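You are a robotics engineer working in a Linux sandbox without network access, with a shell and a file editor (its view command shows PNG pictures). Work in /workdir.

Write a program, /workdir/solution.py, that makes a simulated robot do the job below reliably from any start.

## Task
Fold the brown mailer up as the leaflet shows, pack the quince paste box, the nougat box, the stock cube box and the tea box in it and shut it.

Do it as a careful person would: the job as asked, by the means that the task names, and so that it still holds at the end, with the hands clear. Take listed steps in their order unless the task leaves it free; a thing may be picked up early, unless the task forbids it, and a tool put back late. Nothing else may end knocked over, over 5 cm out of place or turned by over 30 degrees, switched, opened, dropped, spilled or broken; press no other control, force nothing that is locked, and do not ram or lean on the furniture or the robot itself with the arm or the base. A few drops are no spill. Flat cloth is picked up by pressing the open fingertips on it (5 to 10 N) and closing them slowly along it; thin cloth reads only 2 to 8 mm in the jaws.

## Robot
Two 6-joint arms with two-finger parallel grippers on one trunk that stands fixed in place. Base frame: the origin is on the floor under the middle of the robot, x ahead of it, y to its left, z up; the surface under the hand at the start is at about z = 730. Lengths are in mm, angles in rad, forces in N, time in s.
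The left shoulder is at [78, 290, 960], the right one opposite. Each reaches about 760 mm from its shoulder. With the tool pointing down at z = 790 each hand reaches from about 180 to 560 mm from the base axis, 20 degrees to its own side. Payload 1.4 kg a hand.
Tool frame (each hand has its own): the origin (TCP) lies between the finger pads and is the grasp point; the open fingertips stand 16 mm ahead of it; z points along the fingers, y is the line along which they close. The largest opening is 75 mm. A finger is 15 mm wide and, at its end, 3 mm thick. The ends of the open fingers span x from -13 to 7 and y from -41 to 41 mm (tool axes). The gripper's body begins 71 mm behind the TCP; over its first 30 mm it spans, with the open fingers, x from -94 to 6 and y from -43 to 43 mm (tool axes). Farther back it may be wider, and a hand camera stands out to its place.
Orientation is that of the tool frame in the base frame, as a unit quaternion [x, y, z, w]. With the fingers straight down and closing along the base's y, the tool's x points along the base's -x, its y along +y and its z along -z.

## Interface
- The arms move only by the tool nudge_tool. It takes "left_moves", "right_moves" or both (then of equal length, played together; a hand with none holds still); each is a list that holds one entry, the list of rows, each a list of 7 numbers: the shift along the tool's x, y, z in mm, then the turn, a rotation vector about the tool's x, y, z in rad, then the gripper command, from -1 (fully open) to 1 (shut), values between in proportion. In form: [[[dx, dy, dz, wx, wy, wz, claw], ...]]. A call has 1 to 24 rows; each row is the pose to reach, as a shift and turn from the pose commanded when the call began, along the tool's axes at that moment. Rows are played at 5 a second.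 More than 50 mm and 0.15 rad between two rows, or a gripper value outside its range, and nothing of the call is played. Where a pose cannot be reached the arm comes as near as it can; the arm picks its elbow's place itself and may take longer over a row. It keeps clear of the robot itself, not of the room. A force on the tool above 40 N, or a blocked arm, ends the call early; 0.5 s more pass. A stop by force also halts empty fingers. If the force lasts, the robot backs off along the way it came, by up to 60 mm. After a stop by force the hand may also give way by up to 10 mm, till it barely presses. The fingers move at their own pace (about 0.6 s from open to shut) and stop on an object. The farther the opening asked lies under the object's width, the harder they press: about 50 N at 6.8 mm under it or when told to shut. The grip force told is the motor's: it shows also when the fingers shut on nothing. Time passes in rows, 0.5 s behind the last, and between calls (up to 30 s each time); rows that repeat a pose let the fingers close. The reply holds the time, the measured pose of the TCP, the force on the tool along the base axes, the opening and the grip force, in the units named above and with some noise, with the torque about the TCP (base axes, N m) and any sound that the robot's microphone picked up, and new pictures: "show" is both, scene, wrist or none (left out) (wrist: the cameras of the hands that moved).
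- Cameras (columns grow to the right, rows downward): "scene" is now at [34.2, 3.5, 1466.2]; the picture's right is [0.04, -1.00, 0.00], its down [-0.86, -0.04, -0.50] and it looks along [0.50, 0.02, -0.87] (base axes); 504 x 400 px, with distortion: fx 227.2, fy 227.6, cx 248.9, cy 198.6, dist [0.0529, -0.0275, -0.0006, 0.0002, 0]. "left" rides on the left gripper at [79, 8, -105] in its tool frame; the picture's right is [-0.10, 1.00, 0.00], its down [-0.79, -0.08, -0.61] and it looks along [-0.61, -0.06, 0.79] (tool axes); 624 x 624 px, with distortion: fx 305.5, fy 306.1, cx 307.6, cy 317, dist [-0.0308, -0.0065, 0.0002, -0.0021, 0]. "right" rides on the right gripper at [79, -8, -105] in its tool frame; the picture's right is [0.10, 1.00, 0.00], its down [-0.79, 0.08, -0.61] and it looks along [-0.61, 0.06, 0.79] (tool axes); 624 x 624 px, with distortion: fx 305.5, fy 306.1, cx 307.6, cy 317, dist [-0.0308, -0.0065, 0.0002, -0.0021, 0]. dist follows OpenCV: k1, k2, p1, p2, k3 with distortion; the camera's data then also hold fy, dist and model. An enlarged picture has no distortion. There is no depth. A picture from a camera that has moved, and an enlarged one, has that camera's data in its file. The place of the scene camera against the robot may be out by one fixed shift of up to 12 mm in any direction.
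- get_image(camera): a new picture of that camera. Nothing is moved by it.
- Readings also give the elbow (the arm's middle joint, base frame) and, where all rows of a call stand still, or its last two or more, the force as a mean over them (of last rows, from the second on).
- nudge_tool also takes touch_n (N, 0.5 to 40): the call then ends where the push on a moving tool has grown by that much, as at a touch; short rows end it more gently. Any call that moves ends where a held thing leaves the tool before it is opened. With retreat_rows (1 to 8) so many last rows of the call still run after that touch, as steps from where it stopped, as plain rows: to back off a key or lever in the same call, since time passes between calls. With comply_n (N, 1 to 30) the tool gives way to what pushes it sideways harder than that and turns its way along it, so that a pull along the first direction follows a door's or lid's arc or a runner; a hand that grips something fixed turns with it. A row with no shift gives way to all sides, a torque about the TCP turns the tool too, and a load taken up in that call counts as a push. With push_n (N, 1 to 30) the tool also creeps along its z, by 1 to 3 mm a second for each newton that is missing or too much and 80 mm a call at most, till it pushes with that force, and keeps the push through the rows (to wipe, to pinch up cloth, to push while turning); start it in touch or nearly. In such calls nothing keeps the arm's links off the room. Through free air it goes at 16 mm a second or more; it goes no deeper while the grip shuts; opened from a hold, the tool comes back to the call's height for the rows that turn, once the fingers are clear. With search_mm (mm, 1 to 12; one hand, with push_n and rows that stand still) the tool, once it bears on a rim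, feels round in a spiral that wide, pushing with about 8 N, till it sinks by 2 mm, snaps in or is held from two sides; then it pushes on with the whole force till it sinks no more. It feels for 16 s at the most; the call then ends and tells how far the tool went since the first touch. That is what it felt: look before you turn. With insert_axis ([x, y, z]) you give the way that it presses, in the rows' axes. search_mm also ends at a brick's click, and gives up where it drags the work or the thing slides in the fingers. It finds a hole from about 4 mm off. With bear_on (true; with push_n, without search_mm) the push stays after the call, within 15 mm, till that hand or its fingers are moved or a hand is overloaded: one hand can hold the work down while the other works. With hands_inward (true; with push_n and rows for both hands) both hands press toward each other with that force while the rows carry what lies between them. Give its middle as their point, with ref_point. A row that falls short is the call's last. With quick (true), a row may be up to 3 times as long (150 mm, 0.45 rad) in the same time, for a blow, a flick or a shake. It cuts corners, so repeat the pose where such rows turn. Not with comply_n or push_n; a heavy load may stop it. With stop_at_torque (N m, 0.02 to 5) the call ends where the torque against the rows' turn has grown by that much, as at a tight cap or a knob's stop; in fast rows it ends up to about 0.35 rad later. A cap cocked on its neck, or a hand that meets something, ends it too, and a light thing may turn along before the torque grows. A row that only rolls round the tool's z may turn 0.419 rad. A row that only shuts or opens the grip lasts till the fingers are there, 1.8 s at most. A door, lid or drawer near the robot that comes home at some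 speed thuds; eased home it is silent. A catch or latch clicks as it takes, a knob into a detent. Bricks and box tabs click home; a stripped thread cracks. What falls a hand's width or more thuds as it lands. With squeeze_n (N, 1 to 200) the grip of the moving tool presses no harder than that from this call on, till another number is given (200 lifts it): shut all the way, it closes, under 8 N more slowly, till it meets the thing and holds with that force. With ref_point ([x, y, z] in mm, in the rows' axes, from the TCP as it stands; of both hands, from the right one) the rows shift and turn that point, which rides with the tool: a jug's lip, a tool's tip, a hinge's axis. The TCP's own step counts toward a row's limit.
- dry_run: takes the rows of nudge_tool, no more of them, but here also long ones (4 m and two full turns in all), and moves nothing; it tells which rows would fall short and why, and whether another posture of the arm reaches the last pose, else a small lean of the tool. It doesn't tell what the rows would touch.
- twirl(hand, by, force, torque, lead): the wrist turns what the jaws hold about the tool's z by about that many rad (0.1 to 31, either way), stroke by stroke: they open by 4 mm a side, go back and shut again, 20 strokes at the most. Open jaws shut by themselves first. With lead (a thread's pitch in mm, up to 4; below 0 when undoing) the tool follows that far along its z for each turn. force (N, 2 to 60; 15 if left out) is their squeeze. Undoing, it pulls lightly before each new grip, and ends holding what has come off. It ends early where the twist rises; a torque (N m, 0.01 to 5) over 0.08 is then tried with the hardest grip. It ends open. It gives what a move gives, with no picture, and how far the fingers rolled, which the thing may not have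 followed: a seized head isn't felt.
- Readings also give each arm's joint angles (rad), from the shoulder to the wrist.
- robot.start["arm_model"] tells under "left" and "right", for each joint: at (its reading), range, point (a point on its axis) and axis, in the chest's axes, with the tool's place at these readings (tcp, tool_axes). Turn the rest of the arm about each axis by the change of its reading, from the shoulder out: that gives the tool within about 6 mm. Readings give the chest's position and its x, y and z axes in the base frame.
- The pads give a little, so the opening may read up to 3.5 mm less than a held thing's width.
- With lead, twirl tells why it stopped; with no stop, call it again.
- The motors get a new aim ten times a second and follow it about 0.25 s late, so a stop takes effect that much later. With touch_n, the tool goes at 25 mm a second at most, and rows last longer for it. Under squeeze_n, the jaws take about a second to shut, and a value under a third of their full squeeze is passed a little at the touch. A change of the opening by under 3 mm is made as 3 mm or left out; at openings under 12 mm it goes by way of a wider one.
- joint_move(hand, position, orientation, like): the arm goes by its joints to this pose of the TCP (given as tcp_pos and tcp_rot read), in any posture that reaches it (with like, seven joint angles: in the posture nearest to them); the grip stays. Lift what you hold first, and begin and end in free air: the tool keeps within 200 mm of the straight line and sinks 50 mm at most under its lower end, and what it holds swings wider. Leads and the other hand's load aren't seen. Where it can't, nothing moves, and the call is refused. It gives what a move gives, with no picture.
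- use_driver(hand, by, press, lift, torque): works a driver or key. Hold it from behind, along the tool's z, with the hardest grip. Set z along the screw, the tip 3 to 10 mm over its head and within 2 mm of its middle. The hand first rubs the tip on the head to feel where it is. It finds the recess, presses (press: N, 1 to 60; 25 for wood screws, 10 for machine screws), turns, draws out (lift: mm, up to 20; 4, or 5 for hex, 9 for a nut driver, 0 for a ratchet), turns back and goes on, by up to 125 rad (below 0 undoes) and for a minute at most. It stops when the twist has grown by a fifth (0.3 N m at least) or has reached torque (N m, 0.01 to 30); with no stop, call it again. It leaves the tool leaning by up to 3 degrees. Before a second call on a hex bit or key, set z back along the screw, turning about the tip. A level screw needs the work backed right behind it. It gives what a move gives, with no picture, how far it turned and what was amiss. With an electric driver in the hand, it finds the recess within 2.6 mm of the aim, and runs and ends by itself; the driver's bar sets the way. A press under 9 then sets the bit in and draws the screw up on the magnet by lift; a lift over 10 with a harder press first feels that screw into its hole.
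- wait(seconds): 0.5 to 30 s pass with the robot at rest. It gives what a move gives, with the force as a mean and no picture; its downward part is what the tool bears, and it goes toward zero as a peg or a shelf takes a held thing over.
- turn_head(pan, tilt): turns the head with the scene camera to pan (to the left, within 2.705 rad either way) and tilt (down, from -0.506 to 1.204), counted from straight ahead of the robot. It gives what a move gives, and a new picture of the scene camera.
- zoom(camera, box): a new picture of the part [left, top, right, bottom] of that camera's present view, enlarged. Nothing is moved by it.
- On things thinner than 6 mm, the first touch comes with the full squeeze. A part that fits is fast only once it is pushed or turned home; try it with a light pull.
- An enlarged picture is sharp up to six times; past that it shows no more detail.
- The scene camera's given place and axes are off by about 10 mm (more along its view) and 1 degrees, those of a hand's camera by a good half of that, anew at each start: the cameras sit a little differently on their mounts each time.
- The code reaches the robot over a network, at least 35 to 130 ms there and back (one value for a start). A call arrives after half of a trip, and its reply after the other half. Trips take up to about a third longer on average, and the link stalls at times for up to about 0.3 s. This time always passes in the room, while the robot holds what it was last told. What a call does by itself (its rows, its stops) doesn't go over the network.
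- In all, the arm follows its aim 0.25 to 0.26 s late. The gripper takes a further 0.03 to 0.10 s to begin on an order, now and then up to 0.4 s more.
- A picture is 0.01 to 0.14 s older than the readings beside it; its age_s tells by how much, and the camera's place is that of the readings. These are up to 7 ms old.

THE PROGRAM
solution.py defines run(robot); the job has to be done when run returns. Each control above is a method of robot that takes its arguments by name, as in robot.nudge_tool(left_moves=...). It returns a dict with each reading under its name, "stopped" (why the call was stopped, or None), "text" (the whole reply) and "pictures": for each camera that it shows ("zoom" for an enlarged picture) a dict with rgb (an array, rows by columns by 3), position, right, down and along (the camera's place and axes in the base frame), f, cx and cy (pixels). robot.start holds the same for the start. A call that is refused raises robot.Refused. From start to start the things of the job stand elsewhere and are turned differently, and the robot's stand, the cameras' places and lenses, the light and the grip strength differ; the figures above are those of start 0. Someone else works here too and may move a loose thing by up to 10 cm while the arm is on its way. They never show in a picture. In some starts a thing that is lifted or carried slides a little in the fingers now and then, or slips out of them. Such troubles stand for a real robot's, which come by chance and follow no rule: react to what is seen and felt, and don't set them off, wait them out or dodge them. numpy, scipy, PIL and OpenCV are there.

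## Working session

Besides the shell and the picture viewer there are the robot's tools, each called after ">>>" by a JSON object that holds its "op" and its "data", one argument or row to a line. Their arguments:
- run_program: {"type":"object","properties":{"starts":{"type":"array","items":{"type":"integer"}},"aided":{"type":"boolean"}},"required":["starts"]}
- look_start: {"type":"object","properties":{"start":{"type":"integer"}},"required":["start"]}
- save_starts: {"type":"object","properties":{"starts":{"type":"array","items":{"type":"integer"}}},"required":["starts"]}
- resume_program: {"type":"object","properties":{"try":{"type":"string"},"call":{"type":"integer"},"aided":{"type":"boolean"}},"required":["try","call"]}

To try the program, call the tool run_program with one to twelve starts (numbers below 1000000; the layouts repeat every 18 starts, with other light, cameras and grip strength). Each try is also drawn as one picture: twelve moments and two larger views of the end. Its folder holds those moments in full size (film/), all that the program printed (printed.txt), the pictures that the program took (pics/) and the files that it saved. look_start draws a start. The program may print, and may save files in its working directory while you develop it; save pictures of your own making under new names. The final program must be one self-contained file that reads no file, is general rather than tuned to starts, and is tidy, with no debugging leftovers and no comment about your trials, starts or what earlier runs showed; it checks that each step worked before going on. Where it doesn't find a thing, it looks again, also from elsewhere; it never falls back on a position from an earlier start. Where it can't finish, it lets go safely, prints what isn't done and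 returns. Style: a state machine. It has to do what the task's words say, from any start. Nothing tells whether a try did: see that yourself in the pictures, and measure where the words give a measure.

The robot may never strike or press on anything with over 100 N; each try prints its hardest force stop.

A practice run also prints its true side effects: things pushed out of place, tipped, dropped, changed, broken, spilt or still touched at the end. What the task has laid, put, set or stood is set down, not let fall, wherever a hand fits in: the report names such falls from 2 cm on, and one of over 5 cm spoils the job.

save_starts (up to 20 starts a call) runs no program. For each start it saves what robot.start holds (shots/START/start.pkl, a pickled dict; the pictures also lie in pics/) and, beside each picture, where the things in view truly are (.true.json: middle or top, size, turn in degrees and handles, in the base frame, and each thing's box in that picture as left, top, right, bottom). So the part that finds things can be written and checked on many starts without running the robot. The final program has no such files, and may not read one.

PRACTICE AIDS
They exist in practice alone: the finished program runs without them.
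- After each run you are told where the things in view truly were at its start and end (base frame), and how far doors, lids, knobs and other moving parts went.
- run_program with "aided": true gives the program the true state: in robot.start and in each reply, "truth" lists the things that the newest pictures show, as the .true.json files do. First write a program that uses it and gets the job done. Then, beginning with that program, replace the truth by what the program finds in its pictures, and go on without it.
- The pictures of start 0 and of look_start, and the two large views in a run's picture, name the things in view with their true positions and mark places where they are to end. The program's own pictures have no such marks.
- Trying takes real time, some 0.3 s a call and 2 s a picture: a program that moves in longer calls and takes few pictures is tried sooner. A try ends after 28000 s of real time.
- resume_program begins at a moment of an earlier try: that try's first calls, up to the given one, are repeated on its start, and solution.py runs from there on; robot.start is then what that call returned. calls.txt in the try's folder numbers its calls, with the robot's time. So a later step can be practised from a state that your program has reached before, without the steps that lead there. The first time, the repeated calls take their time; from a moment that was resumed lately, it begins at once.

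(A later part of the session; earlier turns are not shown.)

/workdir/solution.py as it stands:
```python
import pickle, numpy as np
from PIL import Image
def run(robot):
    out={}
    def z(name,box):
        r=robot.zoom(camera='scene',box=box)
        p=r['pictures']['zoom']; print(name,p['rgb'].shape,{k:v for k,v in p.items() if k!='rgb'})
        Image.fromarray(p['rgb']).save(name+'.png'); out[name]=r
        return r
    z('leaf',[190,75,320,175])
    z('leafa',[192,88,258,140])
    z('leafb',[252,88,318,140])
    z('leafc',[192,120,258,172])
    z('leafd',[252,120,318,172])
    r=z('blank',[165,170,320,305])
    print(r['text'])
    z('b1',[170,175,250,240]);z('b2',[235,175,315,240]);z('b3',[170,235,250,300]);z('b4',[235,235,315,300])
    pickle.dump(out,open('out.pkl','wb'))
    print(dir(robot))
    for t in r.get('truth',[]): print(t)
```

```bash
mkdir -p /workdir/dev && cd /workdir/dev; cat > kin.py <<'E'
import numpy as np
from scipy.spatial.transform import Rotation

def rot(v): return Rotation.from_rotvec(np.asarray(v,float)).as_matrix()
def log(R): return Rotation.from_matrix(R).as_rotvec()
def unit(v):
    v=np.asarray(v,float); return v/np.linalg.norm(v)
def pose(R=None,p=(0,0,0)):
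    T=np.eye(4)
    if R is not None: T[:3,:3]=R
    T[:3,3]=p
    return T
def inv(T): return pose(T[:3,:3].T,-T[:3,:3].T@T[:3,3])
def carry(T,P): return np.asarray(P,float)@T[:3,:3].T+T[:3,3]
def axrot(a,t):
    K=np.array([[0,-a[2],a[1]],[a[2],0,-a[0]],[-a[1],a[0],0]])
    return np.eye(3)+np.sin(t)*K+(1-np.cos(t))*K@K
def hinge(p,a,t):
    R=axrot(a,t); return pose(R,p-R@p)
REF=np.array([0,0,np.pi/2,0,np.pi/2,0])
LO=np.array([-2.58309,-1.53589,0.03491,-1.53589,0.03491,-2.05949]);HI=np.array([3.01942,2.05949,3.05433,1.53589,3.10669,2.05949])
class Chain:
    def __init__(s,side):
        y=300*side
        s.P=np.array([[60,y,919.1],[80,y,960],[80,y,1224],[325,y,1284],[399,y,1323.5],[434.3,y,1284.]])
        s.A=np.array([[0,0,-side],[0,1,0],[0,1,0],[0,1,0],[0,0,side],[-side,0,0.]])
        s.M=pose(np.array([[0,0,1],[0,1,0],[-1,0,0.]]),(565.3,y,1240))
        s.side=side
    def links(s,q):
        T=np.eye(4);out=[]
        for i in range(6):
            T=T@hinge(s.P[i],s.A[i],q[i]-REF[i]); out.append(T)
        return out
    def fk(s,q): return s.links(q)[-1]@s.M
    def jac(s,q):
        L=s.links(q);T=L[-1]@s.M;J=np.zeros((6,6))
        for i in range(6):
            a=L[i][:3,:3]@s.A[i];p=carry(L[i],s.P[i])
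            J[:3,i]=np.cross(a,T[:3,3]-p);J[3:,i]=a
        return T,J
    def ik(s,T,q0=None,it=60):
        if q0 is None:
            q0=np.array([-s.side*np.arctan2(T[1,3]-300*s.side,T[0,3]-60),0.7,1.5,0.7,1.57,0])
        q=np.array(q0,float);W=np.array([1,1,1,200,200,200.])
        for _ in range(it):
            C,J=s.jac(q);e=np.r_[T[:3,3]-C[:3,3],log(T[:3,:3]@C[:3,:3].T)]*W
            if np.abs(e).max()<1e-3:break
            J=J*W[:,None];d=np.linalg.solve(J.T@J+25*np.eye(6),J.T@e)
            d*=min(1,0.4/np.abs(d).max());q=np.clip(q+d,LO,HI)
        return q,np.linalg.norm(e)
CH={'left':Chain(1),'right':Chain(-1)}
def frame(z,y=None,x=None):
    z=unit(z)
    if y is not None:
        y=unit(y-z*np.dot(y,z));x=np.cross(y,z)
    else:
        x=unit(x-z*np.dot(x,z));y=np.cross(z,x)
    return np.c_[x,y,z]
DOWN=np.diag([-1.,1,-1])
E
cat > mot0.py <<'E'
import pickle,time
from PIL import Image
np.set_printoptions(precision=2,suppress=True,linewidth=170)
def read(r,h): return pose(Rotation.from_quat(r[h+'_tcp_rot']).as_matrix(),r[h+'_tcp_pos'])
def joints(r,h): return np.array(r[h+'_joint angles'])[[0,1,3,4,5,6]]
def blend(A,B,t): return pose(rot(log(B[:3,:3]@A[:3,:3].T)*t)@A[:3,:3],A[:3,3]*(1-t)+B[:3,3]*t)
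class Bot:
    def __init__(s,robot):
        s.robot=robot;s.r=robot.start
        s.cmd={h:read(s.r,h) for h in CH};s.claw={h:s.r[h+'_gripper_width']/-37.5+1 for h in CH}
        s.claw={h:float(np.clip(c,-1,1)) for h,c in s.claw.items()}
        s.logs=[]
    def play(s,paths,**kw):
        n=max(len(p) for p in paths.values())
        for i in range(0,n,24):
            a={}
            for h,p in paths.items():
                p=(list(p)+[p[-1]]*n)[:n][i:i+24];I=inv(s.cmd[h]);rows=[]
                for T,c in p:
                    D=I@T;rows.append([*map(float,D[:3,3]),*map(float,log(D[:3,:3])),float(c)])
                a[h+'_moves']=[rows];s.cmd[h],s.claw[h]=p[-1]
            s.r=s.robot.nudge_tool(**a,**kw)
            if s.r['stopped']:
                print('STOP',s.r['text']);break
        return s.r
    def path(s,h,ways,step=40,turn=0.12,claw=None):
        A=s.cmd[h];out=[];c=s.claw[h] if claw is None else claw
        for B in ways:
            n=int(np.ceil(max(np.linalg.norm(B[:3,3]-A[:3,3])/step,np.linalg.norm(log(B[:3,:3]@A[:3,:3].T))/turn,1)))
            out+=[(blend(A,B,(k+1)/n),c) for k in range(n)];A=B
        return out
    def go(s,h,*ways,step=40,turn=0.12,claw=None,**kw):
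        return s.play({h:s.path(h,ways,step,turn,claw)},**kw)
    def err(s,h):
        M=read(s.r,h);C=s.cmd[h]
        return np.r_[M[:3,3]-C[:3,3],np.degrees(log(M[:3,:3]@C[:3,:3].T))]
    def shot(s,name,P,half=120,cam='scene'):
        p=s.robot.start['pictures'][cam] if not hasattr(s,'sc') else s.sc
        d=np.array(P)-p['position'];z=d@p['along'];x=d@p['right']/z*p['f']+p['cx'];y=d@p['down']/z*p['f']+p['cy'];w=half/z*p['f']
        r=s.robot.zoom(camera=cam,box=[int(max(0,x-w)),int(max(0,y-w*.8)),int(min(504,x+w)),int(min(400,y+w*.8))])
        Image.fromarray(r['pictures']['zoom']['rgb']).save(name+'.png');return r
E
cat > e1.py <<'E'
def run(robot):
    b=Bot(robot);out=[]
    t0=time.time()
    r=b.go('left',pose(DOWN,(330,250,900)));print(r['text']);print(b.err('left'),time.time()-t0,list(r))
    for p in [(330,100,900),(330,100,850),(400,100,850),(330,100,850),(330,100,900),(330,100,895),(330,100,890),(330,100,895),(330,100,900),(330,102,900),(330,104,900),(330,106,900),(330,108,900),(330,106,900),(330,104,900),(330,102,900),(330,100,900),(332,100,900),(334,100,900),(336,100,900),(334,100,900),(332,100,900),(330,100,900)]:
        r=b.go('left',pose(DOWN,p));q,_=CH['left'].ik(b.cmd['left'],joints(r,'left'))
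        print(p,b.err('left'),np.degrees(joints(r,'left')-q),r['left_contact_force'],r['time'],round(time.time()-t0,1))
    r=robot.wait(seconds=3);b.r=r;print(b.err('left'))
    view=unit(np.array([330,0,1050])-robot.start['pictures']['scene']['position'])
    for n,R,c in [('g_top',frame((0,-1,0),x=view),-1),('g_top_shut',frame((0,-1,0),x=view),1),('g_side',frame((0,-1,0),y=view),-1)]:
        T=pose(R,(330,-20,1050));q,e=CH['left'].ik(T);print(n,q,e)
        r=b.go('left',T,T,T,claw=c);print(r['text']);out.append((n,r,b.shot(n,(330,80,1050),140)));out.append((n,r,b.shot(n+'2',(330,10,1050),60)))
    pickle.dump(out,open('out.pkl','wb'));print(time.time()-t0)
E
cat kin.py mot0.py e1.py > ../solution.py; python3 -c "
exec(open('../solution.py').read())
view=unit(np.array([330,0,1050])-np.array([44,8,1476]))
for R in [frame((0,-1,0),x=view),frame((0,-1,0),y=view),frame((0,-1,0),y=-view)]: print(CH['left'].ik(pose(R,(330,-20,1050))))
"
```

```text
(array([ 0.56, -0.06,  2.45, -0.81,  0.56, -0.59]), np.float64(2.7433028449981836e-06))
(array([ 0.46,  0.16,  2.26, -0.86,  0.46,  0.98]), np.float64(0.0007639325201632987))
(array([ 0.58,  0.11,  2.6 , -1.14,  0.58, -2.06]), np.float64(20.970207499406918))
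```

>>> {"op": "run_program", "data": {
  "starts": [15]
}}

```text
start 15: the program ran to its end; ended at 36 s after 34 calls; force stops 0; side effects: none; picture: runs/004_start15/film.png
truly, at the start (base frame, mm): brown mailer middle [407.0, 88.0, 731.0], turned -115.0 degrees; quince paste box middle [401.0, 312.0, 739.0], turned -118.0 degrees; brown mailer inside top [410.0, 87.0, 733.0], turned -115.0 degrees; nougat box middle [437.0, -299.0, 739.0], turned -171.0 degrees; stock cube box middle [457.0, 485.0, 739.0], turned 122.0 degrees; tea box middle [559.0, -198.0, 739.0], turned -120.0 degrees; brown mailer left front ear middle [382.0, 232.0, 731.0], turned to -0.0 degrees (shut 90.0, open 0.0); brown mailer left inner wall middle [488.0, 261.0, 731.0], turned to 0.0 degrees (shut 90.0, open 0.0); brown mailer left wall top middle [474.0, 232.0, 731.0], turned to 0.0 degrees (shut 90.0, open 0.0); brown mailer right inner wall middle [326.0, -84.0, 731.0], turned to 0.0 degrees (shut 90.0, open 0.0)
truly, at the end (base frame, mm): brown mailer middle [407.0, 88.0, 731.0], turned -115.0 degrees; quince paste box middle [401.0, 312.0, 739.0], turned -118.0 degrees; brown mailer inside top [410.0, 87.0, 733.0], turned -115.0 degrees; nougat box middle [437.0, -299.0, 739.0], turned -171.0 degrees; stock cube box middle [457.0, 485.0, 739.0], turned 122.0 degrees; tea box middle [559.0, -198.0, 739.0], turned -120.0 degrees; brown mailer right outer wall middle [353.0, -26.0, 731.0], turned to -0.0 degrees (shut 90.0, open 0.0); brown mailer right wall top middle [339.0, -55.0, 731.0], turned to 0.0 degrees (shut 90.0, open 0.0); brown mailer right inner wall middle [326.0, -84.0, 731.0], turned to 0.0 degrees (shut 90.0, open 0.0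); brown mailer right front ear middle [280.0, 16.0, 731.0], turned to -0.0 degrees (shut 90.0, open 0.0); brown mailer right back ear middle [431.0, -56.0, 731.0], turned to 0.0 degrees (shut 90.0, open 0.0); brown mailer front wall middle [330.0, 125.0, 731.0], turned to 0.0 degrees (shut 90.0, open 0.0); brown mailer back wall middle [484.0, 52.0, 731.0], turned to -0.0 degrees (shut 90.0, open 0.0); brown mailer right lid wing middle [514.0, -81.0, 731.0], turned to 0.0 degrees (shut 90.0, open 0.0); brown mailer lid middle [559.0, 17.0, 731.0], turned to -0.0 degrees (shut 90.0, open 0.0); brown mailer left front ear middle [382.0, 232.0, 731.0], turned to -0.0 degrees (shut 90.0, open 0.0)
truly, parts that move: brown mailer left front ear turns from 90 (shut) to 0 (open) degrees: -0 at the start, -0 to -0 on the way, -0 at the end; brown mailer left inner wall turns from 90 (shut) to 0 (open) degrees: 0 at the start, 0 to 0 on the way, 0 at the end; brown mailer left wall top turns from 90 (shut) to 0 (open) degrees: 0 at the start, 0 to 0 on the way, 0 at the end; brown mailer right inner wall turns from 90 (shut) to 0 (open) degrees: 0 at the start, 0 to 0 on the way, 0 at the end; brown mailer front wall turns from 90 (shut) to 0 (open) degrees: 0 at the start, 0 to 0 on the way, 0 at the end; brown mailer left outer wall turns from 90 (shut) to 0 (open) degrees: -0 at the start, -0 to -0 on the way, -0 at the end; brown mailer left back ear turns from 90 (shut) to 0 (open) degrees: 0 at the start, 0 to 0 on the way, 0 at the end; brown mailer right front ear turns from 90 (shut) to 0 (open) degrees: -0 at the start, -0 to -0 on the way, -0 at the end
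 1222.9]
right_tcp_pos: [361.7, -471.2, 942.9]
right_tcp_rot: [0.002, 1.0, -0.008, 0.002]
right_contact_force: [0.3, -0.1, -0.3]
right_mean force: [0.01, -0.06, 0.15]
right_moment: [-0.01, -0.02, 0.0]
right_gripper_width: 75.0
right_finger_force: 0.1
right_joint angles: [-0.456, 0.436, 0.0, 1.438, 1.257, 1.583, -0.452]
right_elbow: [178.0, -358.2, 1199.1]
left joints allow a turn about the tool's z of: [1.396, -2.618]
chest position: [-0.0, -0.0, 960.1]
chest axes: [[1.0, 0.0, 0.0], [0.0, 1.0, 0.0], [0.0, 0.0, 1.0]]
head pan, tilt: [0.087, 0.925]
g_top_shut [ 0.56 -0.06  2.45 -0.81  0.56 -0.59] 2.7180865922797952e-06
time: 31.8
left_tcp_pos: [327.1, -19.7, 1048.7]
left_tcp_rot: [0.624, 0.334, -0.334, 0.622]
left_contact_force: [-1.4, 1.0, -0.4]
left_mean force: [-1.21, 0.82, 0.05]
left_moment: [0.01, 0.02, 0.02]
left_gripper_width: 0.0
left_finger_force: 34.4
left_joint angles: [0.564, -0.07, 0.0, 2.456, -0.808, 0.564, -0.592]
left_elbow: [61.1, 299.0, 1222.9]
right_tcp_pos: [361.7, -471.2, 942.9]
right_tcp_rot: [0.002, 1.0, -0.008, 0.002]
right_contact_force: [-0.2, -0.1, 0.3]
right_mean force: [-0.08, 0.08, -0.05]
right_moment: [0.01, -0.01, 0.01]
right_gripper_width: 75.0
right_finger_force: 0.1
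right_joint angles: [-0.456, 0.436, 0.0, 1.438, 1.257, 1.583, -0.452]
right_elbow: [178.0, -358.2, 1199.1]
left joints allow a turn about the tool's z of: [1.396, -2.618]
chest position: [-0.0, -0.0, 960.1]
chest axes: [[1.0, 0.0, 0.0], [0.0, 1.0, 0.0], [0.0, 0.0, 1.0]]
head pan, tilt: [0.087, 0.925]
g_side [ 0.46  0.16  2.26 -0.86  0.46  0.98] 0.0007572610818798532
time: 35.9
left_tcp_pos: [327.2, -20.1, 1050.2]
left_tcp_rot: [0.206, 0.677, -0.675, 0.208]
left_contact_force: [-1.8, 1.1, -0.3]
left_mean force: [-2.06, 0.46, 0.07]
left_moment: [-0.02, -0.02, -0.02]
left_gripper_width: 75.0
left_finger_force: 0.0
left_joint angles: [0.469, 0.152, 0.0, 2.274, -0.853, 0.473, 0.976]
left_elbow: [114.0, 273.0, 1221.2]
right_tcp_pos: [361.8, -471.2, 942.9]
right_tcp_rot: [0.002, 1.0, -0.008, 0.002]
right_contact_force: [-0.3, 0.4, 1.2]
right_mean force: [-0.1, 0.1, -0.12]
right_moment: [0.0, 0.01, -0.02]
right_gripper_width: 75.0
right_finger_force: 0.0
right_joint angles: [-0.456, 0.436, 0.0, 1.438, 1.257, 1.583, -0.452]
right_elbow: [178.0, -358.2, 1199.1]
left joints allow a turn about the tool's z of: [2.967, -1.047]
chest position: [-0.0, -0.0, 960.1]
chest axes: [[1.0, 0.0, 0.0], [0.0, 1.0, 0.0], [0.0, 0.0, 1.0]]
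head pan, tilt: [0.087, 0.925]
20.167227745056152
```

```bash
cd /workdir/runs/004_start15; head -52 printed.txt | cut -c1-200; python3 -c "
from PIL import Image
W=Image.new('RGB',(1512,800))
for i,n in enumerate(['g_top','g_top_shut','g_side']):
  W.paste(Image.open(n+'.png'),(i*504,0));W.paste(Image.open(n+'2.png'),(i*504,400))
W.point(lambda v:255*(v/255)**.6).save('/tmp/a.png')"
```

```text
time: 2.4
left_tcp_pos: [325.7, 250.5, 900.0]
left_tcp_rot: [0.003, 1.0, -0.002, -0.003]
left_contact_force: [-2.8, 0.9, -0.1]
left_moment: [-0.06, 0.03, -0.05]
left_gripper_width: 75.0
left_finger_force: 0.0
left_joint angles: [0.157, 0.209, 0.0, 1.916, 1.019, 1.566, 0.152]
left_elbow: [133.8, 287.9, 1217.9]
right_tcp_pos: [361.6, -471.4, 942.9]
right_tcp_rot: [0.002, 1.0, -0.008, 0.002]
right_contact_force: [-0.3, 0.6, 0.1]
right_moment: [0.0, 0.02, 0.04]
right_gripper_width: 75.0
right_finger_force: 0.1
right_joint angles: [-0.456, 0.436, 0.0, 1.438, 1.257, 1.583, -0.452]
right_elbow: [178.0, -358.2, 1199.1]
left joints allow a turn about the tool's z of: [2.269, -1.92]
chest position: [-0.0, -0.0, 960.1]
chest axes: [[1.0, 0.0, 0.0], [0.0, 1.0, 0.0], [0.0, 0.0, 1.0]]
head pan, tilt: [0.087, 0.925]
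[-4.3   0.5   0.   -0.23  0.34 -0.34] 1.0524883270263672 ['stopped', 'text', 'time', 'left_tcp_pos', 'left_tcp_rot', 'left_contact_force', 'left_moment', 'left_gripper_width', 'left_finger_force', 'le
(330, 100, 900) [-1.8  -0.2   0.5  -0.57  0.   -0.34] [-0.01 -0.53  0.73 -0.46 -0.5  -0.29] [-3.8, 4.1, -1.0] 3.7 1.7
(330, 100, 850) [ 1.2  -2.5   4.6  -0.8  -0.34 -0.34] [ 0.11 -0.5  -0.44  0.22 -0.5  -0.18] [-0.7, 0.8, 0.7] 4.7 2.1
(400, 100, 850) [-2.   -1.9   3.2  -0.57 -0.34  0.  ] [ 0.16 -0.92  0.75 -0.44 -0.39  0.16] [-4.7, 1.8, 0.3] 5.7 2.6
(330, 100, 850) [ 0.4  -1.   -1.7  -0.23  0.46 -0.23] [-0.12  0.59 -0.44  0.11 -0.39 -0.29] [4.4, -1.8, -0.5] 6.6 3.3
(330, 100, 900) [-2.9   0.8  -5.3   0.11  1.03 -0.23] [-0.01  0.55  0.62 -0.29 -0.39 -0.18] [0.4, -0.3, -1.2] 7.6 3.8
(330, 100, 895) [-0.8  -0.6  -1.1  -0.11  0.46 -0.23] [-0.01  0.28 -0.16  0.19 -0.39 -0.18] [0.9, -0.3, -0.2] 8.3 4.1
(330, 100, 890) [-0.4  -0.8   1.   -0.34  0.23 -0.11] [-0.01 -0.02 -0.22  0.2  -0.39 -0.18] [1.8, -0.8, 0.1] 9.1 4.5
(330, 100, 895) [-2.1  -0.4  -3.2  -0.11  0.57 -0.23] [-0.01  0.28  0.42 -0.33 -0.39 -0.18] [-0.4, 0.6, -1.6] 9.8 4.9
(330, 100, 900) [-2.7   0.5  -5.    0.11  1.03 -0.11] [-0.01  0.55  0.51 -0.18 -0.39 -0.18] [-0.6, 1.2, -1.3] 10.6 5.3
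(330, 102, 900) [-1.8 -0.9 -4.5 -0.   0.8  0. ] [ 0.08  0.73  0.18 -0.19 -0.39  0.08] [1.6, -1.0, -0.2] 11.3 5.7
(330, 104, 900) [-1.1  -2.5  -3.5  -0.11  0.57  0.  ] [ 0.23  0.72 -0.15 -0.09 -0.39  0.23] [2.8, -2.2, 1.0] 12.1 6.3
(330, 106, 900) [-1.5  -3.1  -3.   -0.11  0.57  0.  ] [ 0.32  0.66 -0.18  0.   -0.39  0.32] [2.8, -2.3, 0.4] 12.9 6.7
(330, 108, 900) [-1.   -2.3  -2.4  -0.11  0.57  0.  ] [ 0.24  0.66 -0.27  0.1  -0.39  0.24] [3.1, -2.0, 0.5] 13.6 7.0
(330, 106, 900) [-1.8  -1.1  -2.6  -0.11  0.57 -0.11] [ 0.09  0.43  0.05  0.   -0.39 -0.02] [1.5, -0.1, -0.2] 14.4 7.4
(330, 104, 900) [-2.1   0.5  -2.5  -0.    0.57 -0.23] [ 0.06  0.21  0.37 -0.09 -0.39 -0.29] [0.5, 0.2, 0.2] 15.1 7.7
(330, 102, 900) [-2.5   1.7  -2.5  -0.11  0.57 -0.23] [-0.15 -0.02  0.69 -0.19 -0.39 -0.32] [-1.6, 1.2, -1.5] 15.9 8.1
(330, 100, 900) [-2.3   1.6  -1.7  -0.23  0.46 -0.23] [-0.18 -0.25  0.79 -0.29 -0.39 -0.41] [-1.7, 1.4, -0.7] 16.6 8.4
(332, 100, 900) [-2.2   1.   -0.2  -0.34  0.23 -0.23] [-0.02 -0.5   0.86 -0.34 -0.39 -0.24] [-4.7, 2.4, -1.1] 17.4 9.0
(334, 100, 900) [-2.2  -0.3   0.7  -0.46  0.   -0.11] [ 0.03 -0.63  0.75 -0.38 -0.39 -0.08] [-2.2, 1.6, 0.1] 18.2 9.4
(336, 100, 900) [-1.9  -0.9   1.3  -0.46 -0.11 -0.11] [ 0.08 -0.59  0.59 -0.26 -0.39  0.08] [-2.3, 1.5, -1.0] 18.9 9.7
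(334, 100, 900) [-0.4  -1.7   1.6  -0.46 -0.11 -0.23] [ 0.03 -0.23  0.06 -0.21 -0.39 -0.08] [1.5, -1.4, 1.1] 19.7 10.1
(332, 100, 900) [ 0.8  -1.2   1.1  -0.34  0.   -0.23] [-0.02  0.13 -0.35  0.06 -0.39 -0.24] [2.4, -0.8, 0.0] 20.4 10.5
(330, 100, 900) [ 0.1   0.2  -1.3  -0.11  0.46 -0.23] [-0.18  0.38 -0.18  0.11 -0.39 -0.41] [1.9, -0.1, -0.6] 21.2 10.9
[ 0.    0.2  -1.3  -0.11  0.46 -0.23]
g_top [ 0.56 -0.06  2.45 -0.81  0.56 -0.59] 2.7180865922797952e-06
time: 29.9
left_tcp_pos: [326.6, -19.2, 1047.7]
left_tcp_rot: [0.623, 0.339, -0.336, 0.619]
left_contact_force: [-1.2, -0.2, 0.4]
left_mean force: [-1.74, 0.87, 0.03]
```

View /tmp/a.png

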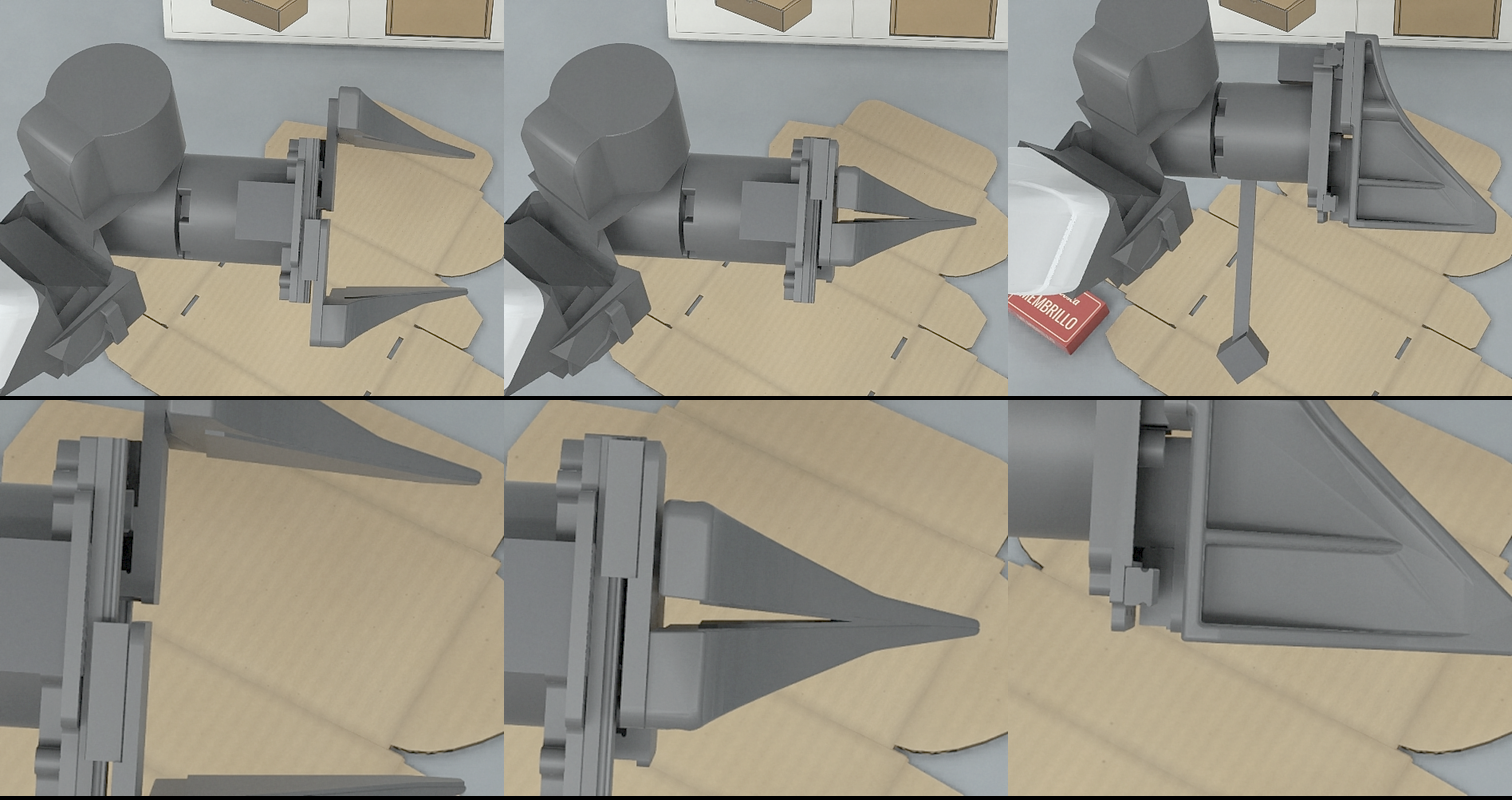

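```bash
cd /workdir/dev; cat > /tmp/g.py <<'E'
exec(open('/workdir/dev/kin.py').read());exec(open('/workdir/dev/mot0.py').read())
import cv2
out=pickle.load(open('/workdir/runs/004_start15/out.pkl','rb'))
ims=[]
for k,ax,off in [(2,1,-2),(0,1,-2),(4,0,-38)]:
    n,r,z=out[k];p=z['pictures']['zoom'];T=read(r,'left');S=3
    a,b=np.meshgrid(np.arange(-200*S,40*S)/S,np.arange(-110*S,110*S)/S)
    L=np.zeros(a.shape+(3,));L[...,2]=a;L[...,ax]=b;L[...,1-ax]=off
    d=carry(T,L)-p['position'];zz=d@p['along']
    im=cv2.remap(p['rgb'],(d@p['right']/zz*p['f']+p['cx']).astype('f4'),(d@p['down']/zz*p['f']+p['cy']).astype('f4'),cv2.INTER_CUBIC)
    im=(255*(im/255)**.6).astype('u1')
    for g in range(-200,41,20): cv2.line(im,((g+200)*S,0),((g+200)*S,660),(255,255,0),1); cv2.putText(im,str(g),((g+200)*S+2,12),0,.35,(255,0,0))
    for g in range(-100,101,20): cv2.line(im,(0,(g+110)*S),(720,(g+110)*S),(255,255,0),1); cv2.putText(im,str(g),(2,(g+110)*S-2),0,.35,(255,0,0))
    ims.append(im)
cv2.imwrite('/tmp/a.png',np.hstack([ims[0],ims[1][:,300:],ims[2]])[...,::-1])
E
python3 /tmp/g.py
```

```text
(no output)
```

View /tmp/a.png

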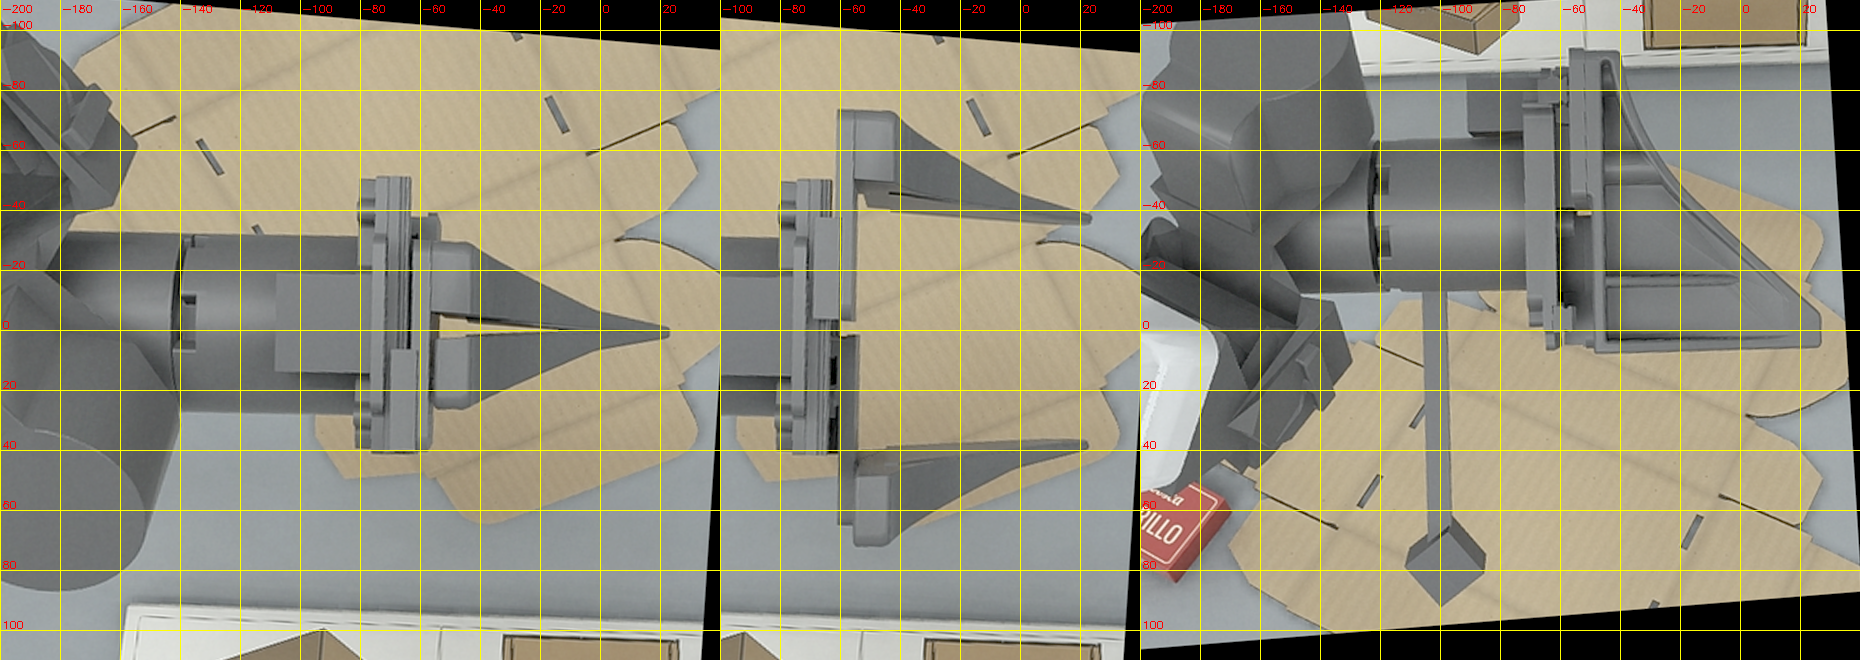

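```bash
cd /workdir/dev; cat > /tmp/o.py <<'E'
import cv2,numpy as np
im=cv2.imread('/tmp/rect.png')[...,::-1].astype('f4')
c=(im[...,0]-im[...,2])/(im.sum(2)+30)
m=((c>0.045)&(im[...,1]>0.6*im[...,0])&(im[...,0]>90)).astype('u1')
cs,h=cv2.findContours(m,cv2.RETR_CCOMP,cv2.CHAIN_APPROX_NONE)
cs=sorted(cs,key=cv2.contourArea,reverse=True)[:5]
for k in cs:
    p=cv2.approxPolyDP(k,1.6,True)[:,0].astype(float)
    v=(851-p[:,1]+ (p[:,0]-736)*0.0035)/3*1.013; u=(p[:,0]-736+(p[:,1]-851)*0.002)/3*1.018
    print(np.round(np.c_[u,v],1).tolist())
E
python3 /tmp/o.py
```

```text
[[-220.3, 39.8], [-220.3, 22.5], [-217.6, 19.5], [-217.8, -17.0], [-220.2, -19.0], [-219.8, -32.2], [-220.5, -36.2], [-217.8, -38.9], [-217.8, -47.7], [-217.1, -49.0], [-178.0, -51.6], [-159.4, -51.9], [-156.7, -52.5], [-157.0, -55.2], [-156.3, -56.3], [-105.1, -56.8], [-99.3, -55.4], [-96.3, -56.7], [-96.6, -58.4], [-144.8, -58.2], [-147.8, -61.6], [-148.1, -93.7], [-123.0, -108.1], [-97.8, -109.7], [-95.8, -112.1], [-76.8, -112.0], [-76.5, -112.7], [-75.1, -112.0], [-68.7, -112.0], [-68.7, -112.7], [-67.3, -112.0], [-31.3, -112.2], [-31.0, -112.9], [-30.3, -112.2], [-24.2, -112.2], [-23.9, -112.9], [-20.1, -112.2], [-15.4, -112.8], [-12.0, -112.5], [-10.6, -107.4], [-6.9, -103.4], [-0.1, -101.6], [4.3, -103.0], [8.4, -107.0], [10.4, -112.7], [45.4, -112.6], [47.1, -113.3], [47.7, -112.6], [48.8, -113.3], [51.1, -112.6], [55.2, -113.3], [58.6, -112.6], [62.7, -113.2], [74.5, -112.5], [76.2, -113.2], [76.2, -112.5], [78.3, -112.5], [77.6, -113.2], [79.3, -113.2], [80.0, -112.5], [81.0, -113.2], [90.5, -112.8], [90.8, -113.5], [92.5, -112.5], [94.9, -112.8], [95.9, -111.1], [99.6, -111.1], [97.6, -111.1], [97.6, -110.4], [121.7, -108.6], [146.4, -94.7], [146.0, -63.0], [142.6, -59.6], [95.1, -59.4], [95.1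, -57.4], [98.5, -56.4], [105.3, -57.7], [154.5, -57.9], [154.9, -58.6], [155.9, -57.2], [155.9, -53.8], [160.6, -53.5], [162.3, -54.5], [163.3, -53.5], [167.1, -54.1], [167.4, -53.4], [215.9, -51.2], [215.9, -41.1], [219.3, -38.7], [219.3, -20.8], [216.2, -18.8], [216.5, 18.0], [219.5, 20.0], [219.8, 37.6], [216.8, 40.6], [216.4, 50.4], [178.7, 53.0], [157.3, 53.6], [156.3, 54.2], [156.0, 57.3], [152.6, 58.3], [102.7, 58.1], [98.6, 56.7], [95.2, 57.4], [95.9, 60.1], [143.1, 59.9], [147.1, 63.7], [147.4, 93.0], [146.1, 96.4], [122.3, 109.8], [97.2, 111.1], [94.4, 113.8], [87.7, 114.1], [88.0, 115.8], [89.0, 116.5], [96.1, 117.5], [102.9, 120.9], [110.0, 126.7], [120.2, 137.8], [132.7, 157.5], [135.4, 163.6], [135.3, 198.7], [134.3, 200.0], [90.8, 215.4], [88.5, 217.1], [88.8, 221.8], [87.8, 223.2], [82.7, 224.2], [83.0, 253.9], [81.6, 260.0], [75.5, 268.7], [68.7, 272.7], [64.9, 273.7], [47.6, 274.7], [-59.6, 275.3], [-68.1, 273.6], [-74.9, 269.5], [-80.9, 261.1], [-82.6, 251.6], [-82.2, 226.0], [-83.6, 224.6], [-87.3, 223.9], [-88.0, 217.8], [-93.1, 215.4], [-133.8, 201.8], [-135.1, 200.1], [-135.0, 163.6], [-127.2, 149.1], [-118.7, 137.0], [-109.5, 126.9], [-103.7, 122.2], [-94.9, 118.2], [-89.1, 117.5], [-87.4, 116.2], [-89.5, 114.5], [-94.6, 114.8], [-96.9, 112.1], [-122.7, 110.7], [-146.8, 97.4], [-147.8, 95.7], [-147.7, 65.7], [-144.0, 61.0], [-96.2, 60.4], [-95.5, 59.8], [-95.8, 58.1], [-99.5, 57.4], [-105.0, 59.1], [-155.2, 59.2], [-156.2, 58.5], [-156.5, 55.5], [-157.6, 54.8], [-214.6, 52.6], [-217.6, 51.6], [-217.6, 42.8]]
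[[-241.8, -93.0], [-241.4, -95.7], [-241.1, -93.0], [-239.4, -94.0], [-240.1, -97.4], [-234.3, -102.8], [-233.6, -104.5], [-231.2, -105.5], [-228.2, -105.8], [-226.5, -105.1], [-225.1, -105.8], [-223.8, -104.1], [-221.4, -105.8], [-220.0, -103.8], [-218.7, -106.1], [-217.0, -105.1], [-215.3, -106.4], [-211.9, -106.4], [-209.2, -104.4], [-208.8, -106.1], [-206.8, -106.4], [-205.4, -102.4], [-204.4, -106.1], [-202.7, -107.1], [-201.7, -106.1], [-203.1, -101.7], [-201.4, -96.6], [-203.1, -94.6], [-208.2, -94.6], [-208.5, -100.7], [-209.2, -101.4], [-210.2, -100.3], [-209.2, -98.0], [-209.5, -95.6], [-211.9, -93.9], [-216.0, -93.9], [-216.6, -97.0], [-217.0, -94.3], [-219.4, -94.0], [-221.7, -100.0], [-223.1, -94.3], [-224.1, -93.3], [-226.5, -94.0], [-227.8, -93.0], [-231.2, -92.7], [-232.3, -93.7], [-232.9, -98.1], [-233.3, -93.7], [-235.0, -92.7], [-238.0, -99.1], [-239.4, -93.0]]
[[-228.6, -78.1], [-227.5, -79.8], [-228.2, -83.2], [-225.8, -83.9], [-221.1, -83.5], [-210.6, -84.8], [-207.2, -84.1], [-205.8, -85.1], [-202.4, -83.8], [-200.7, -85.5], [-199.0, -84.1], [-197.7, -85.1], [-189.9, -85.4], [-189.2, -81.4], [-189.5, -80.3], [-191.9, -80.0], [-193.9, -81.0], [-195.0, -80.0], [-196.7, -80.0], [-198.7, -82.4], [-199.7, -79.4], [-201.7, -80.7], [-203.4, -79.4], [-204.8, -79.4], [-205.8, -81.1], [-208.2, -79.1], [-208.2, -77.7], [-211.9, -77.1], [-214.3, -79.4], [-215.7, -78.8], [-218.4, -79.4], [-217.7, -77.4], [-221.4, -75.7], [-222.5, -76.4], [-225.8, -75.7]]
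[[-244.9, -68.4], [-244.5, -69.4], [-210.2, -71.3], [-207.2, -71.3], [-208.5, -71.3], [-208.6, -70.3], [-205.2, -71.3], [-171.9, -73.2], [-170.9, -74.2], [-173.2, -116.8], [-174.5, -117.8], [-182.0, -117.8], [-223.7, -115.2], [-222.4, -116.6], [-177.2, -119.1], [-174.5, -119.1], [-172.5, -117.8], [-169.9, -74.2], [-171.2, -72.5], [-205.2, -70.3], [-198.4, -70.6], [-198.0, -71.6], [-204.8, -71.3], [-206.9, -70.3], [-237.1, -68.4], [-237.7, -67.0], [-238.8, -67.0], [-239.4, -68.4], [-240.8, -68.0], [-240.8, -67.0], [-239.8, -67.4], [-240.8, -67.0], [-241.5, -68.0]]
[[-219.0, -120.3], [-215.6, -123.7], [-193.2, -124.3], [-166.0, -126.5], [-160.6, -125.5], [-162.3, -126.2], [-166.4, -124.2], [-167.7, -124.5], [-172.5, -123.2], [-176.9, -123.5], [-187.7, -121.9]]
```

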